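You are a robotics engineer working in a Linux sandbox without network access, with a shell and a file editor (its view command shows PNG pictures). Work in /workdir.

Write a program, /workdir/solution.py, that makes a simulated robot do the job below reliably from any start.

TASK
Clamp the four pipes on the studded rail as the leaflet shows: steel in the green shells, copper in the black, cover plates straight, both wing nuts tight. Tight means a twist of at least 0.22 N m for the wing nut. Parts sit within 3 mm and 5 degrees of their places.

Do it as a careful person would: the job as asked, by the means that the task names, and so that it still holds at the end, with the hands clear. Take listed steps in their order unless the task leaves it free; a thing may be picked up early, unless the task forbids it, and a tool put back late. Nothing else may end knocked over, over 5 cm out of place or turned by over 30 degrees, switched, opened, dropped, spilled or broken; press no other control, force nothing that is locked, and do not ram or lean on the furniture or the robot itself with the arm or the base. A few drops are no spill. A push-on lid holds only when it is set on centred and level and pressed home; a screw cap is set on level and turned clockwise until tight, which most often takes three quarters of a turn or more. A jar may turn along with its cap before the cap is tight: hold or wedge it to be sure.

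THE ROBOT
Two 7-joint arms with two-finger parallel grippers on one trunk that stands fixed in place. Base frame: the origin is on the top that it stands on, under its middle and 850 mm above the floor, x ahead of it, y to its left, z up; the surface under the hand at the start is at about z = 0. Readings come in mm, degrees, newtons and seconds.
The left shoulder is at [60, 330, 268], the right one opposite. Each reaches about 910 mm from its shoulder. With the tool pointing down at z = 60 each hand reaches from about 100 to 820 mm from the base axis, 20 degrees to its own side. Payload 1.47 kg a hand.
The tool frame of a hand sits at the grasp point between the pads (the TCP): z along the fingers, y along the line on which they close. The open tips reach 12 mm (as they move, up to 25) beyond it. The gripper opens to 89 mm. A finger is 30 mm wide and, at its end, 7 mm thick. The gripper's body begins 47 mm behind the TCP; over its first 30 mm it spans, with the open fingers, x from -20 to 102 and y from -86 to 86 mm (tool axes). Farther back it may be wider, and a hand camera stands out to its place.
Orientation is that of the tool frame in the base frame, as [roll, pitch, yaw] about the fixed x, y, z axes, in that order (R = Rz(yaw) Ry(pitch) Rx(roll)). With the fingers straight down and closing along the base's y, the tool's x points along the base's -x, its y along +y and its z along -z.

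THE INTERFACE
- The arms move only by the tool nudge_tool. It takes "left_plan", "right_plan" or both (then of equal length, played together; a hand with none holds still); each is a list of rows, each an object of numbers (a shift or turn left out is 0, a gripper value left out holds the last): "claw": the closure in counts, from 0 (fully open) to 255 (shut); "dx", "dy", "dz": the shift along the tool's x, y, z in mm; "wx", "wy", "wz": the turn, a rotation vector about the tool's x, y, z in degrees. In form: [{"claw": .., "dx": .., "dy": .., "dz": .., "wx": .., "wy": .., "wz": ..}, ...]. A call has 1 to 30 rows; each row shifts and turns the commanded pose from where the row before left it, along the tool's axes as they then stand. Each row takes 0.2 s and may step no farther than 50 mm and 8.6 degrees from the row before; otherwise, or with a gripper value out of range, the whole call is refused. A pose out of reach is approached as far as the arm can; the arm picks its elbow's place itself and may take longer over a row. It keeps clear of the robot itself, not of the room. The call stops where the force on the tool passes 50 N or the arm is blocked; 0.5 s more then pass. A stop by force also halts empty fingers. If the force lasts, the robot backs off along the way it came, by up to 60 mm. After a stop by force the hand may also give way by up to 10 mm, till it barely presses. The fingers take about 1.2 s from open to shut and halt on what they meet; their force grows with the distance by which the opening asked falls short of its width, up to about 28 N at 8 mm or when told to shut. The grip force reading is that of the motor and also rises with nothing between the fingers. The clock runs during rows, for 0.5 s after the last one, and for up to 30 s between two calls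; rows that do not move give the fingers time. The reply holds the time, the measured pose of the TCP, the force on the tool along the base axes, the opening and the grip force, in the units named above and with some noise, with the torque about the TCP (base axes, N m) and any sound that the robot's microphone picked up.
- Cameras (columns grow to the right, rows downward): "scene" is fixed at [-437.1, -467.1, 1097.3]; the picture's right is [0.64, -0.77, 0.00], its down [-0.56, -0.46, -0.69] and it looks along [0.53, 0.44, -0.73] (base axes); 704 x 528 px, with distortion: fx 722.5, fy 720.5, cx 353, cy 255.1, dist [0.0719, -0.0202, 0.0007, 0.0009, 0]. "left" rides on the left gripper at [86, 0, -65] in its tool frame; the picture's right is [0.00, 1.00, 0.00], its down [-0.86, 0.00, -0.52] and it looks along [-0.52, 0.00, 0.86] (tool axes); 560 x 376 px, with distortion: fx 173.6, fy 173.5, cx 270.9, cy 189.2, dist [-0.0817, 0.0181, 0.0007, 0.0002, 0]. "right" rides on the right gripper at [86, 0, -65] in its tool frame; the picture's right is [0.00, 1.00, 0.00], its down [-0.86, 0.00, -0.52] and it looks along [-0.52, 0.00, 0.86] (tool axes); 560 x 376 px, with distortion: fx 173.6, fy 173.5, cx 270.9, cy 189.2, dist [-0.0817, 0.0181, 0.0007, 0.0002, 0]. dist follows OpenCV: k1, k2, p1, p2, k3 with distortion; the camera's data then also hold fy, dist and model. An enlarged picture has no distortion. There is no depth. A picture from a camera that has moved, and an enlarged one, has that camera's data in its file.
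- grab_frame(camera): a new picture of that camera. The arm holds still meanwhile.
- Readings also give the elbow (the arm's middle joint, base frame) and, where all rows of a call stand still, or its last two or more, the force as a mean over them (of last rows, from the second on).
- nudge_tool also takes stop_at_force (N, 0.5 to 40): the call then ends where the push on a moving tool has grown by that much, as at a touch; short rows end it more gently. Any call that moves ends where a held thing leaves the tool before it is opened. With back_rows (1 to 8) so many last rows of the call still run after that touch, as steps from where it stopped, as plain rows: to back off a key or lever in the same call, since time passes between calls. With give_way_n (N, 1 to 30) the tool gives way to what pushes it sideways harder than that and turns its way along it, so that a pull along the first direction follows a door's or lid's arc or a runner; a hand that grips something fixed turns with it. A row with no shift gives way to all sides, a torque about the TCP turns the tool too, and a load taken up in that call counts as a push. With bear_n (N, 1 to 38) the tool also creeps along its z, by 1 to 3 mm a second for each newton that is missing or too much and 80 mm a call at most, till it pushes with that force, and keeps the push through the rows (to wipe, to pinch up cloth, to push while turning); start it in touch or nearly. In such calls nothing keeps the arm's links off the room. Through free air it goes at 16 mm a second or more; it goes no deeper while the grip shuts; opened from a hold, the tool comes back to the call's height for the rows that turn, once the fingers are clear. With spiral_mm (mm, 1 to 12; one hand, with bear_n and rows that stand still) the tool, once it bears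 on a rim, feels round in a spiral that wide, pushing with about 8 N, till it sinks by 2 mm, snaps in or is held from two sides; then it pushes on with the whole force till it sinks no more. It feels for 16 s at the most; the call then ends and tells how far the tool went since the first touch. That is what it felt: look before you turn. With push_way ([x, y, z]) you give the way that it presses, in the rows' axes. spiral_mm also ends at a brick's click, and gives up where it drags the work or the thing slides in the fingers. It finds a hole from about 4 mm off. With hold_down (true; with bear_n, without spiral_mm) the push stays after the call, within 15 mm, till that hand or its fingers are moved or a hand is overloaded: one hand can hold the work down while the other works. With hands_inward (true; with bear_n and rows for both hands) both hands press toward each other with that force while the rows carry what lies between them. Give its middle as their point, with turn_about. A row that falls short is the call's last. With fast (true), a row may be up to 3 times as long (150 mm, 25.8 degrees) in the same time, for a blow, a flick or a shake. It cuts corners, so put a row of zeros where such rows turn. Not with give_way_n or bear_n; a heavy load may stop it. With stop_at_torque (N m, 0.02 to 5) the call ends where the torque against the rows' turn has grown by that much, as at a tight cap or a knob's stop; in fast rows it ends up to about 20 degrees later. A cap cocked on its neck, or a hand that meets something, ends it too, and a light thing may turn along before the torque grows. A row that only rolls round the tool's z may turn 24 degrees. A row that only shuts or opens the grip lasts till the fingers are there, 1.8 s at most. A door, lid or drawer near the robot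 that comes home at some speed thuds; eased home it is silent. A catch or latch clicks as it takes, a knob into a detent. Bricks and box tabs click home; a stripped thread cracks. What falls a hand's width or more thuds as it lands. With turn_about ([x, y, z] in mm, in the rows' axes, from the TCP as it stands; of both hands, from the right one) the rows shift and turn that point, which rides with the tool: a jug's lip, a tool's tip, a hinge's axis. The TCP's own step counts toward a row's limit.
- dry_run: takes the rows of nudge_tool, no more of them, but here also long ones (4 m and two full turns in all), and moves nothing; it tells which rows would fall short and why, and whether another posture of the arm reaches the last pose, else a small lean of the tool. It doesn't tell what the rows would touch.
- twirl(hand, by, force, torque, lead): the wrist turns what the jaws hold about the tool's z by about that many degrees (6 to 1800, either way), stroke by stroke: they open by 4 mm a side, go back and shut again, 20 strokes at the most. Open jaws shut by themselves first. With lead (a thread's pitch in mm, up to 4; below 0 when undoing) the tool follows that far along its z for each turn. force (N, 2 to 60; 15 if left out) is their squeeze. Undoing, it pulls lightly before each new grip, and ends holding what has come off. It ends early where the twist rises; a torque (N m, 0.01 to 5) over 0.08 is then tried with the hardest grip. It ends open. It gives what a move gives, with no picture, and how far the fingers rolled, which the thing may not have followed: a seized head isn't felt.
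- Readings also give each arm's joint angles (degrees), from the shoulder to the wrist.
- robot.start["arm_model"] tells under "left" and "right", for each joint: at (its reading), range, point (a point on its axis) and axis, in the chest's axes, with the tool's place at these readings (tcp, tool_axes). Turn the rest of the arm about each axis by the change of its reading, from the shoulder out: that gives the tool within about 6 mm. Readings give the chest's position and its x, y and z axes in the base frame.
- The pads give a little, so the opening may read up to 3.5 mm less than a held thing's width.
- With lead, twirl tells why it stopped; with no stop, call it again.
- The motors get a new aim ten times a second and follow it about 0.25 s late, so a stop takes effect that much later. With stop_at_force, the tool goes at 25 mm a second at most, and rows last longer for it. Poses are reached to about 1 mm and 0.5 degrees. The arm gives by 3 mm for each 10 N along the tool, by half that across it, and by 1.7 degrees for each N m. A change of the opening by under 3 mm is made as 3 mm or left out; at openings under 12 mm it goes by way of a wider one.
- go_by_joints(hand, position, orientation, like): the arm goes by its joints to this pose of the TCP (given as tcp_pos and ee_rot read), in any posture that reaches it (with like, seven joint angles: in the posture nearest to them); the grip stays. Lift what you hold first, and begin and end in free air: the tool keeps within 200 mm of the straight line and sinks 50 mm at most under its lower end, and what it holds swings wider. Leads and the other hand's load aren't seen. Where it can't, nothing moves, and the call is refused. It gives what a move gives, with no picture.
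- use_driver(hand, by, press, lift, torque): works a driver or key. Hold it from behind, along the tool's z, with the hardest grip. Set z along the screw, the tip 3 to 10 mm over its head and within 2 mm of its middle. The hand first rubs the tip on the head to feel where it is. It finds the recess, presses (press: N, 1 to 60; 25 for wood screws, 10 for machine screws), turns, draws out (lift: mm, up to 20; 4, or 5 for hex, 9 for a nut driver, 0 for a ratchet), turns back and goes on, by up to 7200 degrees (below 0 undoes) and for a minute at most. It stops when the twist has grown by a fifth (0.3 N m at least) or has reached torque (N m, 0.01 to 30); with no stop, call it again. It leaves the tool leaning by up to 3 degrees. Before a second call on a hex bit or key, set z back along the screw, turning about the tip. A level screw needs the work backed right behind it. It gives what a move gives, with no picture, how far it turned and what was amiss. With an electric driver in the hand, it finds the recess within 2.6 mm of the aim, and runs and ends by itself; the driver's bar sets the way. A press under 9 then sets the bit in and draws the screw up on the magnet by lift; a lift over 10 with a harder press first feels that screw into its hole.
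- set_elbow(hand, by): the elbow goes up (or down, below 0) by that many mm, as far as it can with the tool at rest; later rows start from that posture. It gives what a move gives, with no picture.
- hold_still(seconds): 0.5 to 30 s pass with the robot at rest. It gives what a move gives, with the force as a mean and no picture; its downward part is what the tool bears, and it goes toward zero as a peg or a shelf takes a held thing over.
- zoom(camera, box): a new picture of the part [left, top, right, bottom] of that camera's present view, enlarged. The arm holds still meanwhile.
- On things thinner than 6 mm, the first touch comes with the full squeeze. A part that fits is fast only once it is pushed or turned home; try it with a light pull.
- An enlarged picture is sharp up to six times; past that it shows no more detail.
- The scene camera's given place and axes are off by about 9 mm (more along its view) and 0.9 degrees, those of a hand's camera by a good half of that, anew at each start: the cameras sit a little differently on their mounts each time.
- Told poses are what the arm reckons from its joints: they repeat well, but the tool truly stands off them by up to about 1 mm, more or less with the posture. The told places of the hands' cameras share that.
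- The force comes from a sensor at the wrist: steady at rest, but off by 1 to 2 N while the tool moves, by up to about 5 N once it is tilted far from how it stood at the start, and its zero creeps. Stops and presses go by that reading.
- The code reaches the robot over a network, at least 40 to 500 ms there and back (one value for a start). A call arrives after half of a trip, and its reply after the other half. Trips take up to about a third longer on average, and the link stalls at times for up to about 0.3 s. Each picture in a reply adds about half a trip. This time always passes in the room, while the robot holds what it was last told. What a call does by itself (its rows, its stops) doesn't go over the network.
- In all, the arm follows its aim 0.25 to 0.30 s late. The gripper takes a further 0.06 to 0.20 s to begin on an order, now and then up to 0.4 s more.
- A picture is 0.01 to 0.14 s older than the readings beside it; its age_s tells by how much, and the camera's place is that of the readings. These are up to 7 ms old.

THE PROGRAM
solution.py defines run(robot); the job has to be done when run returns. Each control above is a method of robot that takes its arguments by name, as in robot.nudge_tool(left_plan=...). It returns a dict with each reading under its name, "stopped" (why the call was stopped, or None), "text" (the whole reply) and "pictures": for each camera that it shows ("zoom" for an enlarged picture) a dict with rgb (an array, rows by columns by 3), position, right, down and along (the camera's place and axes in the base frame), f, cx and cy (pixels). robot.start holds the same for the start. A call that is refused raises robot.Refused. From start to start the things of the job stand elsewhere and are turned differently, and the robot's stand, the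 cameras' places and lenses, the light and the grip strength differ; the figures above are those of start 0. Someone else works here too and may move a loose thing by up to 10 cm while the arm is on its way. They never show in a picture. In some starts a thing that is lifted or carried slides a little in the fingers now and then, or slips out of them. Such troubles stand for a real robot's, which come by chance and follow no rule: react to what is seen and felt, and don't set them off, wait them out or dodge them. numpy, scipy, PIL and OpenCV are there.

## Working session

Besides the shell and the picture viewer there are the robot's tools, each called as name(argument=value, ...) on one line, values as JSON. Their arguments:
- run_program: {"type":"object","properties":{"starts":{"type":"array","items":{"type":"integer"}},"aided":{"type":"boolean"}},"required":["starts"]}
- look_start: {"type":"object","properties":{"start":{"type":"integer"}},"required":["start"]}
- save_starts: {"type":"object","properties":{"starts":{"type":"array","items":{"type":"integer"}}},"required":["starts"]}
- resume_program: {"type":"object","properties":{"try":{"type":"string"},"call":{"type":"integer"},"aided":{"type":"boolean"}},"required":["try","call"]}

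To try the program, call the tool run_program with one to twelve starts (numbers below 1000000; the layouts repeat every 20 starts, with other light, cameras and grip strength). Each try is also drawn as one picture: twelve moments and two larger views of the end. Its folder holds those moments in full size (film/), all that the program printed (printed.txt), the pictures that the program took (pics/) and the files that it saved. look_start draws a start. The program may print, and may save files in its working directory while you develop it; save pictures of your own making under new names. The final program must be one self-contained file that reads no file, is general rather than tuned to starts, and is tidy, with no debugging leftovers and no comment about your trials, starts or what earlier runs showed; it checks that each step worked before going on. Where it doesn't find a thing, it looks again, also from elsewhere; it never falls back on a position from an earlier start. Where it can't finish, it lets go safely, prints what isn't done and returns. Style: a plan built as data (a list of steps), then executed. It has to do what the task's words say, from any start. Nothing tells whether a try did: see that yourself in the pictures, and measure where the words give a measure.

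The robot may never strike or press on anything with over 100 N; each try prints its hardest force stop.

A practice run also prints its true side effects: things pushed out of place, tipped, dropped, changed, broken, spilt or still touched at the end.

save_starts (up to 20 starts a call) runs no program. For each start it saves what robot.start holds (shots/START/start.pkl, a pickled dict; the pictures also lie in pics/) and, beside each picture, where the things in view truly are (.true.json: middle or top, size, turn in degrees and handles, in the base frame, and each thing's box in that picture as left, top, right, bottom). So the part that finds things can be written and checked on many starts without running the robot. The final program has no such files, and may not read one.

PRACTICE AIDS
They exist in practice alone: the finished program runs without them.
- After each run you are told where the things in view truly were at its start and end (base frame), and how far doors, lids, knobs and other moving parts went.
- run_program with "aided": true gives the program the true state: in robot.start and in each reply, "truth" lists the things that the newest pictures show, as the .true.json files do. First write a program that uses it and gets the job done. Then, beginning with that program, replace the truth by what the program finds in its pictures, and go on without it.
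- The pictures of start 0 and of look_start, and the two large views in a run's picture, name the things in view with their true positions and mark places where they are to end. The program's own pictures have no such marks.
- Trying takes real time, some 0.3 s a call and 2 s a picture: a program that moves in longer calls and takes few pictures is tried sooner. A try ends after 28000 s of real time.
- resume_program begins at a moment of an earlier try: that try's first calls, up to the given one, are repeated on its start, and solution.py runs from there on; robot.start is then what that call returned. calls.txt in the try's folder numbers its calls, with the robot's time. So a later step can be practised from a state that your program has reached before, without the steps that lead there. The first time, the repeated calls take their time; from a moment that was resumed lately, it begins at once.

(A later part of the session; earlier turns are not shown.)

```bash
cd /workdir && cat src/e1_view.py src/e2_fit.py
```

```text
# ---------------------------------------------------------------- pictures

CAMERA = shift(86, 0, -65) @ turn(y=-31.24) @ turn(z=90)      # the hand camera in the tool's frame, as built
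BINS = 8                # the directions into which edges are sorted


def blur(image, sigma):
    return cv2.GaussianBlur(image, (0, 0), sigma)


def sample(image, pixels):
    flat = pixels.reshape(1, -1, 2) if pixels.ndim == 2 else pixels
    values = cv2.remap(image, flat.astype(np.float32), None, cv2.INTER_LINEAR, borderMode=cv2.BORDER_REPLICATE)
    return values[0] if pixels.ndim == 2 else values


class View:
    """An enlarged picture from a hand's camera."""

    def __init__(self, picture, hand):
        self.hand, self.tool, self.gap = hand, hand.pose, hand.gap
        self.rgb, self.focal, self.centre = picture['rgb'], picture['f'], np.array([picture['cx'], picture['cy']])
        self.size = np.array(self.rgb.shape[1::-1])
        self.smooth = blur(self.rgb.astype(np.float32), 1.0)
        self.tone = np.log(self.smooth + 30)
        self.cache = {}
        self.robot = self.fingers() + hand.cell.robot_solids()

    @property
    def camera(self):
        return self.tool @ self.hand.camera

    def pixels(self, points):
        """Where points of the camera's frame show."""
        return points[..., :2] / np.maximum(points[..., 2:], 1.0) * self.focal + self.centre

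    def where(self, points):
        """Where points of the base frame show."""
        return self.pixels(apply(inverse(self.camera), points))

    def shows(self, pixels, border=2):
        return ((pixels > border) & (pixels < self.size - 1 - border)).all(-1)

    def point(self, pixel, height):
        """The point at this height that shows at a pixel."""
        ray = self.camera[:3, :3] @ np.r_[(pixel - self.centre) / self.focal, 1]
        return self.camera[:3, 3] + ray * (height - self.camera[2, 3]) / ray[2]

    def scale(self, point):
        """Pixels for each mm at a point of the base frame."""
        return self.focal / max(apply(inverse(self.camera), point)[2], 1.0)

    def likeness(self, colour):
        """How much each pixel looks like a colour, from 0 to 1."""
        if colour not in self.cache:
            self.cache[colour] = colour_likeness(self.smooth, colour)
        return self.cache[colour]

    def edges(self):
        """For each direction, how clearly a sharp edge runs across it at each pixel, from 0 to 1."""
        if 'edges' not in self.cache:
            across, down = (cv2.Sobel(self.tone, cv2.CV_32F, *order) / 8 for order in ((1, 0), (0, 1)))
            xx, xy, yy = (blur((a * b).sum(2), 0.7) for a, b in ((across, across), (across, down), (down, down)))
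            grain = np.sqrt(np.percentile(xx + yy, 30))
            maps = []
            for heading in np.arange(BINS) * np.pi / BINS:
                c, s = np.cos(heading), np.sin(heading)
                power = np.maximum(xx * c * c + 2 * xy * c * s + yy * s * s, 0).astype(np.float32)
                ridge = np.maximum(np.sqrt(power) - 0.8 * blur(np.sqrt(power), 3.5) - grain, 0)
                maps.append(np.minimum(ridge / 0.025, 1) * (power / (xx + yy + 1e-9)) ** 2)
            self.cache['edges'] = np.array(maps, np.float32)
        return self.cache['edges']

    def fingers(self):
        """The fingers as solids."""
        y, z = self.gap / 2, finger_reach(self.gap)
        pieces = [((-16.5, y, -40), (16.5, y + 7, z)), ((-7, y, -40), (7, y + 14, z - 8)), ((-20, y - 2, -60), (22, y + 30, z - 36))]
        return [box(np.multiply(low, (1, side, 1)), np.multiply(high, (1, side, 1)), self.tool) for low, high in pieces for side in (1, -1)]


def colour_likeness(rgb, colour):
    red, green, blue = np.moveaxis(rgb, -1, 0) + 8
    light = rgb.mean(-1) + 8
    warmth = (red - blue) / (red + blue)
    if colour == 'green':
        likeness = ((green - np.maximum(red, blue)) / green - 0.06) / 0.12
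    elif colour == 'black':
        likeness = np.minimum((0.75 - light / np.percentile(light, 70)) / 0.2, (0.24 - np.abs(warmth)) / 0.08)
        likeness = np.minimum(likeness, 1 - colour_likeness(rgb, 'green'))
    elif colour == 'brass':
        likeness = np.minimum((warmth - 0.1) / 0.1, (green / red - 0.6) / 0.1)
    elif colour == 'copper':
        likeness = np.minimum((warmth - 0.1) / 0.1, (0.75 - green / red) / 0.1)
    elif colour == 'wood':
        likeness = (warmth - 0.15) / 0.15
    else:
        likeness = np.minimum((0.22 - np.abs(warmth)) / 0.1, 1 - colour_likeness(rgb, 'green'))
    return np.clip(likeness, 0, 1).astype(np.float32)


def hidden_by(solids, eye, points):
    """Which points one of the solids hides from the eye."""
    hidden = np.zeros(len(points), bool)
    for pose, half in solids:
        back = inverse(pose)
        start = apply(back, eye)
        ways = apply(back, points) - start + 1e-9
        first, second = (-half - start) / ways, (half - start) / ways
        enter, leave = np.minimum(first, second).max(1), np.maximum(first, second).min(1)
        hidden |= (enter < leave) & (leave > 0) & (enter < 1 - 1.5 / np.linalg.norm(ways, axis=1))
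    return hidden


def in_the_way(views, solids, point, radius):
    """The solids that may hide something within a radius of a point."""
    return [(pose, half) for pose, half in solids
            if any(hidden_by([(pose, half + radius)], view.camera[:3, 3], point[None])[0] for view in views)]


def snap(hand, points, margin):
    """A view that holds these points of the base frame, with a margin round them."""
    lens = hand.cell.robot.start['pictures'][hand.side]
    size = np.array(lens['rgb'].shape[1::-1], float)
    local = apply(inverse(hand.pose @ hand.camera), np.reshape(points, (-1, 3)))
    local = (local[:, None] + margin * np.array([(1, 0, 0), (-1, 0, 0), (0, 1, 0), (0, -1, 0)])).reshape(-1, 3)
    local[:, :2] = np.clip(local[:, :2] / np.maximum(local[:, 2:], 1), -1.7, 1.7)
    local[:, 2] = 1
    matrix = np.array([[lens['f'], 0, lens['cx']], [0, lens['fy'], lens['cy']], [0, 0, 1]])
    raw = cv2.projectPoints(local, np.zeros(3), np.zeros(3), matrix, np.array(lens['dist'], float))[0][:, 0]
    half = size / 2 * np.clip((np.ptp(raw, axis=0) / size).max(), 1 / 6, 0.9)
    middle = np.clip((raw.min(0) + raw.max(0)) / 2, half, size - half)
    frame = np.round(np.r_[middle - half, middle + half]).astype(int).tolist()
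    return View(hand.cell.call('zoom', camera=hand.side, box=frame)['pictures']['zoom'], hand)


def sight_poses(hand, point, distance, slants, unlike, solids):
    """Tool poses from which the camera sees a point freely, with their costs, the nearest first."""
    options = []
    for yaw, bearing, slant in itertools.product(range(0, 360, 30), (0, 45, -45, 90, -90), slants):
        way = apply(turn(z=yaw + bearing) @ turn(y=-slant), UP)
        tool = turn(z=yaw) @ DOWN
        tool[:3, 3] = point + distance * way - apply(tool, hand.camera[:3, 3])
        if unlike is None or angle(way, unlike - point) > 28:
            options.append((sum(apart(hand.pose, tool)) + 3 * (slant - slants[0]) ** 2 / 10 + abs(bearing), tool, way))
    costs, tools, ways = map(np.array, zip(*options))
    reaches = np.arange(45, distance, 15.0)
    hidden = np.maximum(30 * (1 - reaches / distance) - distance_to_boxes(point + reaches[:, None] * ways[:, None], solids), 0).max(1)
    costs += 30 * hidden
    free = finger_room(solids, tools, [hand.gap]) > 25
    return [(costs[i], tools[i]) for i in np.argsort(costs) if free[i]]


def go_to_see(cell, point, distance, slants, unlike=None, without=None):
    """Takes a camera to a clear sight of a point, from another side than `unlike`; returns its hand, or None."""
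    for hand in cell.hands[::-1] if point[1] > 300 else cell.hands:
        for _, tool in sight_poses(hand, point, distance, slants, unlike, cell.solids(without))[:25]:
            if postures := hand.postures([tool], hand.body(), margin=24):
                with contextlib.suppress(Trouble):
                    hand.travel([tool], postures[0][1])
                    return hand
    return None

# ---------------------------------------------------------------- fitting shapes to pictures

class Outline:
    """The edges of a shape that show in a view, when it has a pose (local) in the camera's frame."""

    def __init__(self, view, shape, local, solids=(), every=1):
        rays = unit(inverse(local)[:3, 3] - shape.points)
        first, second = (rays * shape.first).sum(1), (rays * shape.second).sum(1)
        chosen = np.flatnonzero((first * second < 0) | (shape.sharp & (first > 0) & (second > 0)))[::every]
        points, rays, ways = shape.points[chosen], rays[chosen], shape.ways[chosen]
        bulge, outward = unit(shape.first[chosen] + shape.second[chosen]), np.cross(ways, rays)
        weights = np.linalg.norm(outward, axis=1) * shape.spacing * every
        outward = unit(outward) * np.where((outward * bulge).sum(1) < 0, -1, 1)[:, None]
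        march = rays[:, None] * np.geomspace(0.7, 2 * shape.half.max(), 14)[:, None]
        rim = (first * second < 0)[chosen] & ~shape.holds((points + 0.8 * outward)[:, None] - march).any(1)
        seen = apply(local, points)
        pixels = view.pixels(seen)
        along, out = (view.pixels(apply(local, points + 0.2 * way)) - pixels for way in (ways, outward))
        normals = unit(along[:, ::-1] * (1, -1))
        normals *= np.where((normals * out).sum(1) < 0, -1, 1)[:, None]
        keep = ~shape.holds((points + 0.5 * bulge)[:, None] + march).any(1)
        self.length = weights[keep].sum()
        if solids:
            keep &= view.shows(pixels) & ~hidden_by(solids, view.camera[:3, 3], apply(view.camera, seen))
        self.view, self.points, self.pixels, self.normals = view, points[keep], pixels[keep], normals[keep]
        self.rim, self.weights, self.scales = rim[keep], weights[keep], view.focal / np.maximum(seen[keep, 2], 1)
        self.bins = np.round(np.arctan2(*self.normals.T[::-1]) * BINS / np.pi).astype(int) % BINS

    def contrast(self, colour, pixels, steps):
        """The likeness to a colour a step inside and a step outside the edge."""
        likeness = self.view.likeness(colour)
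        return sample(likeness, pixels - steps), sample(likeness, pixels + steps)

    def matches(self, colour, reach):
        """For each point, the pixel within reach that is likeliest its edge, and how much that counts."""
        span = np.maximum(reach * self.scales, 2.0)
        steps = span[:, None] * np.linspace(-1, 1, int(np.clip(4 * span.max(), 9, 61)) | 1)
        line = self.pixels[:, None] + steps[..., None] * self.normals[:, None]
        across, along = self.normals[:, None], self.normals[:, None, ::-1] * (1, -1)
        slope = sum(sample(self.view.tone, line + 0.7 * across + k * along) - sample(self.view.tone, line - 0.7 * across + k * along)
                    for k in (-1.5, 0, 1.5))
        strength = np.linalg.norm(slope, axis=2) / 4.2
        merit = np.sqrt(np.minimum(strength, 0.15)) * np.exp(-0.7 * (steps / span[:, None]) ** 2)
        if colour:
            inner, outer = self.contrast(colour, line, across * np.maximum(0.8 * self.scales, 2)[:, None, None])
            merit *= np.where(self.rim[:, None], 0.4 + 0.3 * inner + np.maximum(inner - outer, 0), 1)
        peaks = (strength[:, 1:-1] > strength[:, :-2]) & (strength[:, 1:-1] >= strength[:, 2:])
        rows, best = np.arange(len(steps)), np.argmax(merit[:, 1:-1] * peaks, 1) + 1
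        before, peak, after = (strength[rows, best + k] for k in (-1, 0, 1))
        fine = np.clip(0.5 * (before - after) / np.minimum(before - 2 * peak + after, -1e-9), -0.5, 0.5)
        offsets = steps[rows, best] + fine * (steps[:, 1] - steps[:, 0])
        weights = self.weights * peaks.any(1) * np.clip((peak - 0.008) / 0.04, 0, 1)
        return self.pixels + offsets[:, None] * self.normals, weights

    def evidence(self, colour):
        """How many mm of edge speak for the shape being there, less those that speak against it."""
        if not len(self.points):
            return 0.0
        steps = np.maximum(0.6 * self.scales, 1.0)[:, None, None] * np.linspace(-1, 1, 5)[:, None]
        line = np.clip(np.round(self.pixels[:, None] + steps * self.normals[:, None]), 0, self.view.size - 1).astype(int)
        merit = self.view.edges()[self.bins[:, None], line[..., 1], line[..., 0]].max(1) - 0.35
        if colour:
            inner, outer = self.contrast(colour, self.pixels, self.normals * np.maximum(1.2 * self.scales, 2)[:, None])
            merit += self.rim * (inner - 0.4 * outer - 0.6)
        return float(merit @ self.weights)


def adjust(sights, spread, reaches):
    """The parameters with which the shapes fit their views best.

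    A sight is (view, shape, colour, solids, place); place turns the parameters into the shape's
    pose in the camera's frame. The spread tells how far from zero each parameter is likely to be.
    """
    spread = np.array(spread, float)
    values = np.zeros(len(spread))
    for reach in reaches:
        slopes, misfits, weights = [], [], []
        for view, shape, colour, solids, place in sights:
            outline = Outline(view, shape, place(values), solids, every=1 + (reach > 2))
            if not len(outline.points):
                continue
            targets, weight = outline.matches(colour, reach)
            trials = np.array([place(values + step) for step in np.vstack([0 * values, 0.01 * np.diag(spread)])])
            across = ((view.pixels(apply(trials, outline.points)) - targets) * outline.normals).sum(2) / outline.scales
            slopes.append((across[1:] - across[0]).T / 0.01)
            misfits.append(across[0])
            weights.append(weight)
        if not slopes:
            break
        slopes, misfits, weights = np.vstack(slopes), np.concatenate(misfits), np.concatenate(weights)
        step, tolerance = np.zeros(len(spread)), max(reach / 3.5, 0.25)
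        for _ in range(6):
            trust = weights / (1 + ((misfits + slopes @ step) / tolerance) ** 2) / tolerance ** 2 / 10
            step = -np.linalg.solve((slopes.T * trust) @ slopes + np.eye(len(spread)), (slopes.T * trust) @ misfits + values / spread)
        values = values + step * spread
    return values


def nudged(pose, six, axes=np.eye(4)):
    """A pose shifted along, and turned about its own middle round, the given axes."""
    frame = axes.copy()
    frame[:3, 3] = pose[:3, 3]
    return frame @ twist(six) @ inverse(frame) @ pose


def refine(views, shape, colour, pose, spread, reaches, solids=(), axes=np.eye(4)):
    """The pose near the given one that fits the views best."""
    sights = [(view, shape, colour, [*solids, *view.fingers()], lambda six, back=inverse(view.camera): back @ nudged(pose, six, axes))
              for view in views]
    return nudged(pose, adjust(sights, spread, reaches), axes)


def judge(views, shape, colour, pose, solids=()):
    """The evidence for a pose, for each mm of edge that ought to show, and in all."""
    outlines = [Outline(view, shape, inverse(view.camera) @ pose, [*solids, *view.fingers()]) for view in views]
    evidence = sum(outline.evidence(colour) for outline in outlines)
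    return evidence / (sum(max(outline.weights.sum(), 0.5 * outline.length) for outline in outlines) + 1), evidence


class Scanner:
    """A coarse map of a view, for sliding outlines over it."""

    def __init__(self, view, colour, scale, cell):
        self.view, self.shrink, self.cell = view, min(1.0, 1 / (scale * cell)), max(cell, 1 / scale)
        wide = np.ones((int(1.2 * cell * scale) * 2 + 1,) * 2, np.uint8)
        maps = [blur(cv2.dilate(edges, wide), 0.7 * cell * scale) - 0.4 for edges in view.edges()]
        maps += [view.likeness(colour) - 0.7, 0.1 - 0.4 * view.likeness(colour)] if colour else [0 * maps[0]] * 2
        self.maps = np.array([cv2.resize(layer, None, fx=self.shrink, fy=self.shrink, interpolation=cv2.INTER_AREA) for layer in maps])
        self.windows = {}

    def slide(self, outline, radius):
        """The best merit of an outline within a radius (mm) of where it is, and the shift in pixels that has it."""
        reach = int(radius / self.cell) + 1
        if reach not in self.windows:
            padded = np.pad(self.maps, [(0, 0)] + [(2 * reach + 1,) * 2] * 2, constant_values=-0.03)
            self.windows[reach] = np.lib.stride_tricks.sliding_window_view(padded, (2 * reach + 1,) * 2, (1, 2))
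        windows, rim = self.windows[reach], outline.rim
        steps = outline.normals[rim] * 1.8 * self.cell * outline.scales[rim, None]
        pixels = np.vstack([outline.pixels, outline.pixels[rim] - steps, outline.pixels[rim] + steps])
        layers = np.r_[outline.bins, np.repeat([BINS, BINS + 1], rim.sum())]
        weights = np.r_[outline.weights, outline.weights[rim], outline.weights[rim]].astype(np.float32)
        cells = np.clip(np.round((pixels + 0.5) * self.shrink - 0.5).astype(int) + reach + 1, 0, np.array(windows.shape[2:0:-1]) - 1)
        merits = np.tensordot(weights, windows[layers, cells[:, 1], cells[:, 0]], 1)
        row, column = np.unravel_index(np.argmax(merits), merits.shape)
        return float(merits[row, column]), np.array([column - reach, row - reach]) / self.shrink

    def place(self, shape, pose, radius, every=3):
        """The best merit of a shape when it is slid level from a pose, and the pose that has it."""
        view = self.view
        merit, pixels = self.slide(Outline(view, shape, inverse(view.camera) @ pose, every=every), radius)
        return merit, shift(*view.point(view.where(pose[:3, 3]) + pixels, pose[2, 3]) - pose[:3, 3]) @ pose
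```

```bash
cd /workdir && cat src/e3_find.py src/e4_setup.py
```

```text
# ---------------------------------------------------------------- finding parts

@dataclass
class Fit:
    quality: float
    evidence: float
    pose: np.ndarray


def laid(kind, pose, height):
    """A pose raised or lowered until the part's lowest point is at a height."""
    return shift(z=height - apply(pose, kind.shape.corners)[:, 2].min()) @ pose


def seated(cell, kind, pose, eye):
    """A pose slid along the line of sight until the part touches what is under it."""
    way = (pose[:3, 3] - eye) / (eye[2] - pose[2, 3])
    steps = np.arange(-30, 40, 0.2)[:, None, None] * way
    points = apply(pose, kind.shape.points[::3]) + steps
    touching = (points[..., 2] <= cell.ground(points) + 0.1).any(1)
    return shift(*steps[np.argmax(touching), 0]) @ pose


def lying_poses(cell, kind, point, margin):
    """The poses in which a part may lie at a point: flat on something, or leaning over the board's edge."""
    bases = [(np.eye(4), float(cell.ground(point)))]
    local = apply(inverse(cell.board @ BOARD[0]), point)[:2]
    for axis, beyond in enumerate(np.abs(local) - BOARD[1][:2]):
        if -margin < beyond < kind.shape.half[0]:
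            edge = np.cross(UP, cell.board[:3, axis] * np.sign(local[axis]))
            bases += [(twist([0, 0, 0, *edge * tilt]), 0.0) for tilt in (14, 28)]
    for rest, (tilt, height) in itertools.product(kind.rests, bases):
        for yaw in np.arange(0, 180 if abs(rest[2, 2]) > 0.99 else 360, kind.yaw_step):
            yield laid(kind, shift(*point) @ tilt @ turn(z=yaw) @ rest, height)


def fit_part(views, kind, pose, solids, spread, reaches, axes=np.eye(4)):
    """The fit near a pose; the spread is along and round the given axes."""
    pose = refine(views, kind.shape, kind.colour, pose, spread, reaches, solids, axes)
    return Fit(*judge(views, kind.shape, kind.colour, pose, solids), pose)


def fit_pipe(view, kind, pose, solids, along, aside):
    """The fit of a pipe that may lie so far along and aside from a pose, by the coloured caps on its ends."""
    tint, eye = view.tone @ np.float32(kind.cap_tint), view.camera[:3, 3]
    ring = np.array([(x, *point) for x in (-109, 109) for point in arc(0, 0, kind.shape.half[1], count=73)])
    points, normals = apply(pose, ring), unit(ring * (0, 1, 1)) @ pose[:3, :3].T
    facing = (unit(eye - points) * normals).sum(1) > 0.25
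    seen = facing & view.shows(view.where(points), 6) & ~hidden_by([*solids, *view.fingers()], eye, points)
    if seen.sum() < 10:
        return Fit(0.0, 0.0, pose)
    for fineness in (1, 0.25):
        steps = [np.linspace(-reach, reach, count) * fineness for reach, count in ((along, 25), (aside, 13), (aside / 2, 7))]
        trials = np.array([pose @ twist([x, y, 0, 0, 0, yaw]) for x, y, yaw in itertools.product(*steps)])
        inner, cap, outer = (sample(tint, view.where(apply(trials, ring[seen] * (1 + x / 109, 1, 1)))) for x in (-2.5, 0, 2.5))
        merits = (cap - 0.6 * inner - 0.4 * outer).sum(1)
        pose = trials[np.argmax(merits)]
    return Fit(merits.max() / max(seen.sum(), 0.5 * facing.sum()), merits.max(), pose)


def polish(cell, views, kind, pose, solids):
    """The best fit of a lying part near a pose; it lies flat unless a tilt fits clearly better."""
    eye, depth = views[0].camera[:3, 3], 0.01 if len(views) < 2 else 2
    if kind.cap_tint:
        return fit_pipe(views[-1], kind, seated(cell, kind, pose, eye), solids, 10, 8)
    free = fit_part(views, kind, seated(cell, kind, pose, eye), solids, [4, 4, depth, 7, 7, 7], [4, 3, 2, 1.5])
    free = fit_part(views, kind, seated(cell, kind, free.pose, eye), solids, [3, 3, depth, 5, 5, 5], [2, 1.2, 0.8])
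    ups = [(rest @ twin)[2, :3] for rest in kind.rests for twin in kind.twins]
    up = min(ups, key=lambda up: angle(up, free.pose[2, :3]))
    if angle(up, free.pose[2, :3]) > 7:
        return free
    level = seated(cell, kind, free.pose @ aligning(up, free.pose[2, :3]), eye)
    flat = fit_part(views, kind, level, solids, [3, 3, 0.01, 0.01, 0.01, 4], [2.5, 1.5, 1, 0.8])
    return flat if flat.quality > free.quality - 0.07 else free


def identify(cell, views, kind, point, radius, guess=None, without=None):
    """The best fit of a part within a radius of a point, in any way that it may lie."""
    solids = in_the_way(views, cell.screens(without), point, radius + kind.shape.half[0])
    expected = [] if guess is None else [polish(cell, views, kind, guess, solids)]
    if expected and kind.cap_tint:
        return expected[0]
    scanners = [Scanner(view, kind.colour, view.scale(point), kind.grain) for view in views]
    trials = [scanners[0].place(kind.shape, pose, radius) for pose in lying_poses(cell, kind, point, radius)]
    trials.sort(key=lambda trial: -trial[0])
    for scanner in scanners[1:]:
        eye = views[0].camera[:3, 3]
        trials = [(merit + scanner.place(kind.shape, seated(cell, kind, pose, eye), 4)[0], pose) for merit, pose in trials[:40]]
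        trials.sort(key=lambda trial: -trial[0])
    fits = expected + [polish(cell, views, kind, pose, solids) for _, pose in trials[:kind.trials]]
    return max(fits, key=lambda fit: fit.evidence)


def signs_of(view, kind, size):
    """For each pixel, how much it looks like a piece of a part of this kind and size."""
    span = size * view.scale(view.point(view.size / 2, 20))
    edges = np.sort([blur(layer, 0.35 * span) for layer in view.edges()], 0)
    if kind is NUT:
        return blur(cv2.dilate(view.likeness(kind.colour), np.ones((9, 9))), 0.2 * span) * edges[:4].mean(0) / 0.25
    return view.likeness(kind.colour) * np.minimum(edges[-1 if kind.cap_tint else -3] / 0.04, 1)


def likely_points(cell, view, kind):
    """Points at which a view may show a part that is not yet known, the likeliest first."""
    step, size = 3, min(kind.shape.half[0], 40)
    xs, ys = np.meshgrid(np.arange(-300, 320, step), np.arange(-620, 560, step), indexing='ij')
    grid = apply(cell.board, np.c_[xs.ravel(), ys.ravel(), np.full(xs.size, 20)])
    pixels = view.where(grid).reshape(*xs.shape, 2)
    signs = sample(signs_of(view, kind, size), pixels) * view.shows(pixels)
    while True:
        lit = np.flatnonzero(signs > 0.02)
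        hiding = [(pose, half + 5) for pose, half in cell.screens() + view.robot]
        signs.flat[lit[hidden_by(hiding, view.camera[:3, 3], grid[lit])]] = 0
        heap = blur(signs, 0.45 * size / step)
        if heap.max() < 0.12:
            return
        point = grid[np.argmax(heap)]
        signs[np.linalg.norm(grid - point, axis=1).reshape(xs.shape) < size] = 0
        yield point


def examine(cell, hand, kind, point, radius, guess=None):
    """Looks closely round a point, and adds the part that shows there, if there is a new one."""
    fit = identify(cell, [snap(hand, point, kind.shape.half[0] + radius)], kind, point, radius, guess)
    if fit.quality > kind.least and distance_to_boxes(fit.pose[None, :3, 3], cell.screens())[0] > 6:
        cell.parts.append(Part(kind, fit.pose))
        return True
    return False


def discover(cell, view, kind):
    """Adds the parts that a view shows, at their places on the board or elsewhere."""
    for home in apply(cell.board, np.reshape(kind.homes, (-1, 3))):
        if view.shows(view.where(home), 30) and distance_to_boxes(home[None], cell.screens())[0] > 3:
            examine(cell, view.hand, kind, home, 8, shift(*home - cell.board[:3, 3]) @ cell.board)
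    failures = 0
    for point in likely_points(cell, view, kind):
        if failures > 2 or cell.count(kind) >= kind.count:
            break
        failures += not examine(cell, view.hand, kind, point, 0.5 * kind.shape.half[0] + 6)


def survey(cell, kinds, near=None):
    """Looks over the bench, from one side and then from another, until all parts of these kinds are known."""
    spots, views = list(apply(cell.board, SPOTS)), []
    if near is not None:
        spots = [near, near] + sorted(spots, key=lambda spot: np.linalg.norm(spot - near))
    for spot in spots * 2:
        missing, key = [kind for kind in kinds if cell.count(kind) < kind.count], tuple(np.round(spot / 20))
        if not missing:
            break
        if hand := go_to_see(cell, spot, 310, (14, 4, 26), unlike=cell.eyes.get(key)):
            views.append(snap(hand, spot, 190))
            cell.eyes[key] = views[-1].camera[:3, 3]
            for kind in missing:
                discover(cell, views[-1], kind)
    return views

# ---------------------------------------------------------------- finding the board and the rail

def calibrate(cell):
    """Finds how each hand's camera sits on its mount, from how the fingers show in it."""
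    for hand in cell.hands:
        views = []
        for gap in (WIDE_OPEN, 30):
            hand.open(gap)
            corners = itertools.product((16, -16), (hand.gap / 2 + 10, -hand.gap / 2 - 10), (finger_reach(hand.gap), -12))
            views.append(snap(hand, apply(hand.pose, list(corners)), 14))
        sights = [(view, finger_shape(view.gap), 'black', [], lambda six: inverse(hand.camera @ twist(six))) for view in views]
        for spread, reaches in (([6, 6, 8, 0.01, 0.01, 0.01], [12, 9, 6, 4, 2.5, 1.5, 1]), ([3, 3, 3, 0.6, 0.6, 0.6], [1.5, 1, 0.7, 0.7])):
            hand.camera = hand.camera @ twist(adjust(sights, spread, reaches))
        hand.open(WIDE_OPEN)


def match_board(view):
    """The board's pose at which its outline best parts grey from wood, and how many mm of it do."""
    step, low, high = 4, np.array([-300, -1000]), np.array([900, 1100])
    xs, ys = np.meshgrid(*map(np.arange, low, high, (step, step)), indexing='ij')
    pixels = view.where(np.dstack([xs, ys, np.full(xs.shape, BOARD_TOP / 2)]))
    wood = (sample(view.likeness('wood'), pixels) - 0.5) * view.shows(pixels)
    across, along = np.meshgrid(*[np.arange(-150, 151) * step] * 2, indexing='ij')
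    matches = []
    for yaw in np.arange(-24, 25, 1.5):
        local = apply(inverse(turn(z=yaw) @ BOARD[0]), np.dstack([across, along, 0 * along]))
        beyond = (np.abs(local[..., :2]) - BOARD[1][:2]).max(-1)
        merits = cv2.filter2D(wood, -1, np.sign(beyond) * (np.abs(beyond) < 16), borderType=cv2.BORDER_CONSTANT)
        best = np.argmax(merits)
        matches.append((merits.flat[best] * step * step / 16, shift(xs.flat[best], ys.flat[best]) @ turn(z=yaw)))
    return max(matches, key=lambda match: match[0])


def refine_board(cell, views, spread, reaches):
    cell.board = refine(views, BOARD_SHAPE, 'steel', cell.board, [spread, spread, 0.01, 0.01, 0.01, spread / 4], reaches, cell.screens())


def find_board(cell):
    hand = cell.hands[0]
    for y in (0, -150, 150):
        hand.travel([shift(310, y, 400) @ turn(z=180) @ DOWN])
        view = snap(hand, (250, y, 0), 700)
        length, board = match_board(view)
        if length > 600:
            cell.board = cell.rail = board
            refine_board(cell, [view], 5, [10, 6, 4, 3])
            cell.rail = cell.board
            return
    raise Trouble('the board was not found')


def fit_rail(cell, views, rail, spread, reaches):
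    """The fit of the rail and the shells on it, near a pose."""
    placed = [part for part in cell.parts if part.placed]
    pieces = [(RAIL, None, shift(z=SEAT), None)] + [(part.kind.shape, part.kind.colour, inverse(cell.rail) @ part.pose, part)
                                                    for part in placed if part.kind in (GREEN, BLACK)]
    others = {piece[3]: [solid for part in cell.parts if part is not piece[3] and part.pose[2, 3] > SEAT for solid in part.solids()]
              for piece in pieces}
    sights = [(view, shape, colour, moved(rail @ inverse(cell.rail), others[part]) + view.fingers(),
               lambda six, seen=inverse(view.camera) @ rail, place=place: seen @ twist(six) @ place)
              for view in views for shape, colour, place, part in pieces]
    six = adjust(sights, spread, reaches)
    outlines = [(Outline(view, shape, place(six), solids), colour) for view, shape, colour, solids, place in sights]
    evidence = sum(outline.evidence(colour) for outline, colour in outlines)
    return Fit(evidence / (sum(outline.weights.sum() for outline, _ in outlines) + 50), evidence, rail @ twist(six))


def find_rail(cell):
    """Measures the rail from two opposite sides, so that the camera's errors cancel."""
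    hand = cell.hands[0]
    for radius, yaws, height in ((25, 6, 255), (120, 40, 330)):
        views = []
        for yaw, x in ((180, 30), (0, -10)):
            hand.travel([cell.rail @ shift(x, 0, height) @ turn(z=yaw) @ DOWN])
            views.append(snap(hand, apply(cell.rail, [(x, y, SEAT) for x in (-50, 50) for y in (-100, 100)]), radius))
        top = cell.rail @ shift(z=SEAT)
        scanner = Scanner(views[0], None, views[0].scale(top[:3, 3]), 1.2)
        _, top = max((scanner.place(RAIL, top @ turn(z=yaw), radius) for yaw in np.arange(-yaws, yaws + 1, 1.5)), key=lambda trial: trial[0])
        fit = max((fit_rail(cell, views, guess, [3, 3, 2, 0.01, 0.01, 1.5], [4, 3, 2, 1.5, 1, 1, 0.7])
                   for guess in (top @ shift(z=-SEAT), cell.rail)), key=lambda fit: fit.evidence)
        if fit.quality > 0.1:
            move_rail(cell, shift(z=-fit.pose[2, 3]) @ fit.pose)
            return
    raise Trouble('the rail was not found')


def move_rail(cell, rail):
    for part in cell.parts:
        if part.pose[2, 3] > SEAT:
            part.pose = rail @ inverse(cell.rail) @ part.pose
    cell.rail = rail


def get_ready(cell):
    """Finds the board, the rail and the parts."""
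    calibrate(cell)
    find_board(cell)
    find_rail(cell)
    views = survey(cell, [PLATE, GREEN, BLACK, NUT]) + survey(cell, [COPPER, STEEL], apply(cell.board, STEEL.homes[1]))
    refine_board(cell, views, 3, [4, 3, 2, 1.5, 1])
    if apart(cell.board, cell.rail)[0] < 8:
        cell.board = shift(*cell.rail[:3, 3] - cell.board[:3, 3]) @ cell.board
```

```bash
cd /workdir && cat src/f_choose.py src/g_handle.py src/h_job.py
```

```text
# ---------------------------------------------------------------- choosing a grip

HOVER, LIFT = 65.0, 45.0        # how far the tool stands off before it takes a part, and how far it lifts it


@dataclass
class Carry:
    """One way to take a part and put it somewhere."""
    hand: Hand
    grip: Grip
    opening: float
    goal: np.ndarray
    final: bool
    taking: np.ndarray      # the arm's postures at both ends
    setting: np.ndarray


def finger_room(solids, tools, gaps, backs=(0,)):
    """How far the gripper stays from the solids at each tool pose, at these openings and distances back."""
    balls = np.vstack([gripper_balls(gap) - (0, 0, back, 0) for gap in gaps for back in backs])
    centres = apply(tools, balls[:, :3])
    middle = centres.mean((0, 1))
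    reach = np.linalg.norm(centres - middle, axis=2).max() + 50
    near = [solid for solid in solids if distance_to_boxes(middle[None], [solid])[0] < reach]
    return (distance_to_boxes(centres, near) - balls[:, 3]).min(1)


def openings(width):
    return min(width + 16, WIDE_OPEN), min(width + 8, WIDE_OPEN)


def failures(part, grip):
    """How often a grip like this one has failed on the part."""
    return sum(other.width == grip.width and apart(other.pose, grip.pose)[1] < 20 for other in part.shunned)


def usable_grips(cell, part, grips):
    """The grips that leave room round the fingers where the part lies, as (cost, grip, opening)."""
    solids, found = cell.solids(part), []
    for width in {grip.width for grip in grips}:
        group = [grip for grip in grips if grip.width == width and (part.pose @ grip.pose)[2, 2] < -0.45]
        if not group:
            continue
        tools = part.pose @ np.array([grip.pose for grip in group])
        shut = finger_room(solids, tools, [width])
        group, tools, shut = [grip for grip, room in zip(group, shut) if room > 0.5], tools[shut > 0.5], shut[shut > 0.5]
        for extra, opening in enumerate(openings(width) if group else ()):
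            rooms = np.minimum(shut, finger_room(solids, tools, [opening], (0, 20)))
            found += [(grip.cost + 0.3 * extra + 1.5 / (room + 0.5) + 1 + tool[2, 2] + failures(part, grip), grip, opening)
                      for grip, tool, room in zip(group, tools, rooms) if room > 0.5]
    return sorted(found, key=lambda entry: entry[0])


def way_in(tool):
    """The poses through which the tool takes a part."""
    return [tool @ shift(z=-HOVER), tool @ shift(z=-HOVER / 2), tool, shift(z=LIFT) @ tool]


def headroom(kind, pose):
    """The height above a pose from which a part is let down, or to which it is lifted."""
    return max(STUD_TIP + 12 - (pose[2, 3] - kind.shape.half[2]), LIFT) if pose[2, 3] > SEAT else LIFT


def way_down(kind, goal, grip_pose):
    """The poses through which the tool sets a part down and leaves it; on its stud a nut is also turned."""
    tool, drop = goal @ grip_pose, headroom(kind, goal)
    turning = [tool @ turn(z=yaw) for yaw in (45, 90, 135, 185)] if kind is NUT and goal[2, 3] > SEAT else []
    return [shift(z=drop) @ tool, shift(z=drop / 2) @ tool, shift(z=1.5) @ tool, tool @ shift(z=-30), *turning]


def choose_carry(cell, part, usable, goals, final):
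    """The best of the usable grips that also serves at one of the goals, or None."""
    solids, goals = cell.solids(part), np.array(goals)
    best, least, tried, trials = None, np.inf, set(), 0
    for cost, grip, opening in usable:
        if cost > least or trials > 60:
            break
        tools = goals @ grip.pose
        lean = 1 + tools[:, 2, 2]
        rooms = np.zeros(len(goals))
        steep = lean < (0.15 if final else 0.6)
        if steep.any():
            rooms[steep] = finger_room(solids, shift(z=0.8) @ tools[steep], [grip.width, openings(grip.width)[1]])
        costs = cost + 1.5 / (np.maximum(rooms, 0) + 1) + (15 if final else 1) * lean
        for hand in cell.hands:
            heading = hand.side, *np.round(grip.pose[:3, 1:3].ravel(), 1)
            choices = [i for i in np.argsort(costs) if rooms[i] > 0.5 and costs[i] < least and (heading, i) not in tried]
            if not choices or heading in tried:
                continue
            trials += 1
            taking = hand.postures(way_in(part.pose @ grip.pose), gripper_balls(opening))
            if not taking:
                tried.add(heading)
            for i in choices[:8] if taking else ():
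                tried.add((heading, i))
                setting = hand.postures(way_down(part.kind, goals[i], grip.pose), gripper_balls(grip.width), without=part)
                if not setting:
                    continue
                total = costs[i] + max(taking[0][0] + setting[0][0] - 200, 0) / 200 + 0.3 * (hand.side == 'left')
                if total < least:
                    best, least = Carry(hand, grip, opening, goals[i], final, taking[0][1], setting[0][1]), total
    return best


def free_spots(cell, part, count=3):
    """Places on the board with room all round, where a part can be put down to be taken anew."""
    grid = apply(cell.board, list(itertools.product(range(-60, 250, 15), range(-385, 385, 15), [BOARD_TOP])))
    others = [solid for solid in cell.solids(part) if solid[0][2, 3] > BOARD_TOP / 2 + 1]
    room = np.minimum(distance_to_boxes(grid + 6 * UP, others), distance_to_boxes(grid + 70 * UP, others) - 40)
    handy = np.linalg.norm(grid[:, :2] - (380, -150), axis=1)
    merit = np.where(room > part.kind.shape.half[0] + 8, np.minimum(room, 75) - 0.12 * handy, -np.inf)
    spots = []
    while len(spots) < count and np.isfinite(merit.max()):
        spots.append(grid[np.argmax(merit)])
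        merit[np.linalg.norm(grid - spots[-1], axis=1) < 70] = -np.inf
    return spots


def overturn(pose, goals):
    """By how much a part has to be tipped to stand as at one of its goals."""
    return min(angle(pose[2, :3], goal[2, :3]) for goal in goals)


def plan_carry(cell, part, goals):
    """A carry to one of the goals, or else to a free spot where the part lies better."""
    kind = part.kind
    usable = usable_grips(cell, part, kind.grips)
    if carry := choose_carry(cell, part, [entry for entry in usable if entry[1].final], goals, True):
        return carry
    upright, on_side = ([rest @ twin for rest in kind.rests for twin in kind.twins[:2]
                         if abs(rest[2, 0]) < 0.01 and abs(overturn(rest @ twin, goals) - tipped) < 1] for tipped in (0, 90))
    rocking = [[turn(x=side * tilt) @ upright[0] for side in (1, -1)] for tilt in (15, 25)]      # it falls upright from these
    spots = free_spots(cell, part)
    for rests in (upright[:1], *rocking, on_side):
        stops = [laid(kind, shift(*spot) @ turn(z=yaw) @ rest, BOARD_TOP) for spot in spots for rest in rests for yaw in range(0, 360, 45)]
        if stops and (carry := choose_carry(cell, part, usable, stops, False)):
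            return carry
    return None

# ---------------------------------------------------------------- taking and putting

def look_at(hand, part, margin):
    return snap(hand, apply(part.pose, part.kind.shape.corners), margin)


def nearest_twin(kind, pose, like):
    return min((pose @ twin for twin in kind.twins), key=lambda twin: apart(twin, like)[1])


def fit_on_rail(cell, view, part, pose):
    """The fit of a part near a level pose on the rail."""
    kind, solids = part.kind, [solid for other in cell.parts if other is not part for solid in other.solids()]
    if kind.cap_tint:
        return fit_pipe(view, kind, pose, solids, 20, 1.5)
    fits = [fit_part([view], kind, pose @ turn(z=yaw), solids, [2, 2, 0.01, 0.01, 0.01, 5], [3, 2, 1.2, 0.8, 0.6]) for yaw in (0, 9, -9)]
    return max(fits, key=lambda fit: fit.evidence)


def remeasure(cell, hand, part, radius):
    """Measures a part anew from where the hand is; it is lost if it does not show within the radius."""
    kind, view = part.kind, look_at(hand, part, radius + 8)
    if part.pose[2, 3] > SEAT:
        fit = fit_on_rail(cell, view, part, part.pose)
    else:
        fit = identify(cell, [view], kind, part.pose[:3, 3], radius, part.pose, part)
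    if fit.quality < kind.least:
        cell.lose(part)
        raise Trouble(f'the {kind.name} is not where it was')
    part.pose = nearest_twin(kind, fit.pose, part.pose)


def grasp(hand, part, grip):
    """Goes in along the fingers and shuts them on the part."""
    tool, opening = part.pose @ grip.pose, hand.gap
    hand.glide(tool @ shift(z=-30))
    if not hand.feel(tool, 5) or apart(hand.pose, tool)[0] < 1.5:
        hand.shut()
        if -3.7 < hand.gap - grip.width < 2 and hand.gap > 1.5:
            x, _, z, _, pitch, _ = untwist(inverse(hand.pose) @ tool)
            hand.load, hand.load_pose = part, twist([x, 0, z, 0, pitch, 0]) @ inverse(grip.pose)
            return
        hand.open(opening)
    part.shunned.append(grip)
    hand.glide(tool @ shift(z=-HOVER))
    raise Trouble(f'the fingers did not get hold of the {part.kind.name}')


def seen_in_hand(hand):
    """The load's pose in the tool's frame, as the camera shows it."""
    part, pose = hand.load, hand.pose @ hand.load_pose
    if part.kind.cap_tint:
        return hand.load_pose
    view = snap(hand, apply(pose, part.kind.shape.corners), 12)
    fit = fit_part([view], part.kind, pose, [], [3, 0.3, 2, 0.5, 5, 1], [4, 3, 2, 1.2, 0.8, 0.6], hand.pose)
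    return inverse(hand.pose) @ fit.pose


def take(cell, part, carry):
    hand, grip, planned = carry.hand, carry.grip, part.pose
    hand.open(carry.opening)
    hand.travel(way_in(planned @ grip.pose), carry.taking)
    remeasure(cell, hand, part, 12)
    if max(apart(planned, part.pose)) > 9 or finger_room(cell.solids(part), (part.pose @ grip.pose)[None], [hand.gap, grip.width])[0] < -0.5:
        raise Trouble(f'the {part.kind.name} needs another grip')
    grasp(hand, part, grip)
    hand.load_origin, hand.load_seen = part.pose, seen_in_hand(hand)
    hand.glide(shift(z=headroom(part.kind, part.pose)) @ hand.aim)


def bring(hand, goal, like):
    """Carries the load to above a goal, and allows for its sliding in the fingers on the way."""
    kind = hand.load.kind
    hand.travel(way_down(kind, goal, inverse(hand.load_pose)), like)
    seen = seen_in_hand(hand)
    distance, degrees = apart(hand.load_seen, seen)
    if distance > 1 or degrees > 1.5:
        hand.load_pose, hand.load_seen = seen @ inverse(hand.load_seen) @ hand.load_pose, seen


def lower(hand, goal, start=12.0):
    """Lets the load down to a goal until it touches."""
    tool = goal @ inverse(hand.load_pose)
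    hand.glide(shift(z=start) @ tool)
    hand.feel(shift(z=-2.5) @ tool, 3, 2)


def release(hand):
    """Opens a little, and draws back to where the camera sees the part."""
    rise, start = headroom(hand.load.kind, hand.load.pose), hand.aim
    hand.open(openings(hand.gap)[1])
    if start[2, 2] > -0.99:
        hand.glide(start @ shift(z=-30))
    hand.glide(shift(z=start[2, 3] + rise - hand.aim[2, 3]) @ hand.aim)


def put_down(cell, hand, goal, like=PARKED):
    """Sets the load on the bench."""
    part = hand.load
    bring(hand, goal, like)
    lower(hand, goal)
    release(hand)
    part.pose, part.shunned = goal, []
    remeasure(cell, hand, part, 20)


# ---------------------------------------------------------------- mounting

def above(hand, goal):
    """How high the load is above its goal."""
    return (hand.pose @ hand.load_pose)[2, 3] - goal[2, 3]


def feed_over_stud(hand, goal):
    """Finds the stud with the hole of the load, and lets the load down it as far as it goes."""
    rim = STUD_TIP - goal[2, 3] + hand.load.kind.shape.half[2]
    hand.glide(shift(z=rim + 4) @ goal @ inverse(hand.load_pose))
    hand.press(4, [{}] * 6, give_way_n=1.5)
    if above(hand, goal) > rim - 5:
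        hand.press(5, [{}] * 2, spiral_mm=4)
    for _ in range(2):
        if 1.5 < above(hand, goal) < rim - 5:
            hand.press(4, [{}] * min(30, 4 + int(above(hand, goal) / 3)), give_way_n=1.5)


def measure_mounted(cell, hand, part, place):
    """The poses of a part and of its place on the rail, as one view shows both."""
    points = apply(part.pose, part.kind.shape.corners)
    if part.kind.cap_tint:
        points = np.vstack([part.pose[:3, 3], points[(points - part.pose[:3, 3]) @ hand.pose[:3, 0] > 0]])
    view = snap(hand, points, 25)
    rail = fit_rail(cell, [view], cell.rail, [2, 2, 0.01, 0.01, 0.01, 1], [4, 3, 2, 1.2, 0.8, 0.6]).pose
    fit = fit_on_rail(cell, view, part, rail @ inverse(cell.rail) @ part.pose)
    if fit.quality < 0.6 * part.kind.least:
        cell.lose(part)
        raise Trouble(f'the {part.kind.name} does not show in its place')
    return fit.pose, nearest_twin(part.kind, rail @ place, fit.pose), rail


def make_sure(cell, hand, part, grip, place):
    """Checks that a part sits in its place, and sets it right if it does not."""
    for _ in range(4):
        part.pose, goal, rail = measure_mounted(cell, hand, part, place)
        distance, degrees = apart(part.pose, goal)
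        if distance < 2 and degrees < 2.5:
            part.pose, part.placed = cell.rail @ place, True
            distance, degrees = apart(rail, cell.rail)
            if distance > 2.5 or degrees > 1.2:
                find_rail(cell)
            return
        grasp(hand, part, grip)
        hand.glide(shift(z=1.5) @ hand.aim)
        lower(hand, goal, 1.5)
        release(hand)
    raise Trouble(f'the {part.kind.name} does not stay in its place')


def lay_on(cell, carry, place):
    """Mounts the shell, pipe or plate that is held."""
    hand, goal = carry.hand, carry.goal
    part = hand.load
    if part.kind.cap_tint:
        lower(hand, goal)
    else:
        feed_over_stud(hand, goal)
    if abs(above(hand, goal)) > 3:
        raise Trouble(f'the {part.kind.name} did not come to its seat')
    release(hand)
    part.pose = goal
    make_sure(cell, hand, part, carry.grip, place)


def screw_on(cell, carry, place):
    raise Trouble('no screwing yet')

# ---------------------------------------------------------------- the job

@dataclass
class Step:
    words: str
    kind: Kind
    place: np.ndarray       # in the rail's frame
    mount: object = lay_on

    def goals(self, cell):
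        turns = [turn(z=yaw) for yaw in range(0, 360, 45)] if self.kind is NUT else self.kind.twins
        return [cell.rail @ self.place @ twin for twin in turns]


def choose_part(cell, step):
    """The part that is easiest to bring to a step's place, and the carry that comes next for it."""
    kind, goals = step.kind, step.goals(cell)
    if cell.count(kind) < kind.count:
        survey(cell, [kind], cell.last_seen.get(kind))
    parts = sorted((part for part in cell.parts if part.kind is kind and not part.placed),
                   key=lambda part: (part.pose[2, 3] < SEAT, round(overturn(part.pose, goals) / 45), part.pose[1, 3]))
    for part in parts:
        if overturn(part.pose, goals) < overturn(parts[0].pose, goals) + 100 and (carry := plan_carry(cell, part, goals)):
            return part, carry
    raise Trouble(f'no {kind.name} can be taken' if parts else f'no {kind.name} is to be found')


def recover(cell):
    """Brings the hands into the clear, and what they hold back to where it came from."""
    for hand in cell.hands:
        with contextlib.suppress(Trouble):
            if hand.load:
                hand.glide(shift(z=headroom(hand.load.kind, hand.load.pose)) @ hand.aim, 10)
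                put_down(cell, hand, hand.load_origin)


def carry_out(cell, step, attempts=10):
    for attempt in range(attempts):
        try:
            part, carry = choose_part(cell, step)
            take(cell, part, carry)
            if not carry.final:
                put_down(cell, carry.hand, carry.goal, carry.setting)
                continue
            bring(carry.hand, carry.goal, carry.setting)
            step.mount(cell, carry, step.place)
            return
        except Trouble as trouble:
            print(f'{step.words}: {trouble}')
            recover(cell)
    raise Trouble('every attempt failed')


STUDS, FLIPPED, ALONG_RAIL = (('left', STUD_Y), ('right', -STUD_Y)), turn(x=180), turn(z=90)
PLAN = [
    *[Step(f'green shell, grooves up, on the {stud} stud', GREEN, shift(0, y, 125)) for stud, y in STUDS],
    *[Step(f'{which} steel pipe', STEEL, shift(x, 0, 134.3) @ ALONG_RAIL) for which, x in (('far', 24), ('near', -24))],
    *[Step(f'green shell, grooves down, on the {stud} stud', GREEN, shift(0, y, 143.3) @ FLIPPED) for stud, y in STUDS],
    *[Step(f'black shell, grooves up, on the {stud} stud', BLACK, shift(0, y, 159.5)) for stud, y in STUDS],
    *[Step(f'{which} copper pipe', COPPER, shift(x, 0, 167.2) @ ALONG_RAIL) for which, x in (('far', 20), ('near', -20))],
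    *[Step(f'black shell, grooves down, on the {stud} stud', BLACK, shift(0, y, 174.8) @ FLIPPED) for stud, y in STUDS],
    *[Step(f'cover plate on the {stud} stud', PLATE, shift(0, y, 184.6)) for stud, y in STUDS],
    *[Step(f'wing nut tight on the {stud} stud', NUT, shift(0, y, 197.6), screw_on) for stud, y in STUDS],
]


def run(robot):
    cell, to_do = Cell(robot), list(PLAN)
    try:
        get_ready(cell)
        while to_do:
            carry_out(cell, to_do[0])
            print(f'Done: {to_do.pop(0).words}')
    except Trouble as trouble:
        print(f'Stopped: {trouble}. Not done: {"; ".join(step.words for step in to_do)}.')
    for hand in cell.hands:
        with contextlib.suppress(Trouble):
            hand.park()
```

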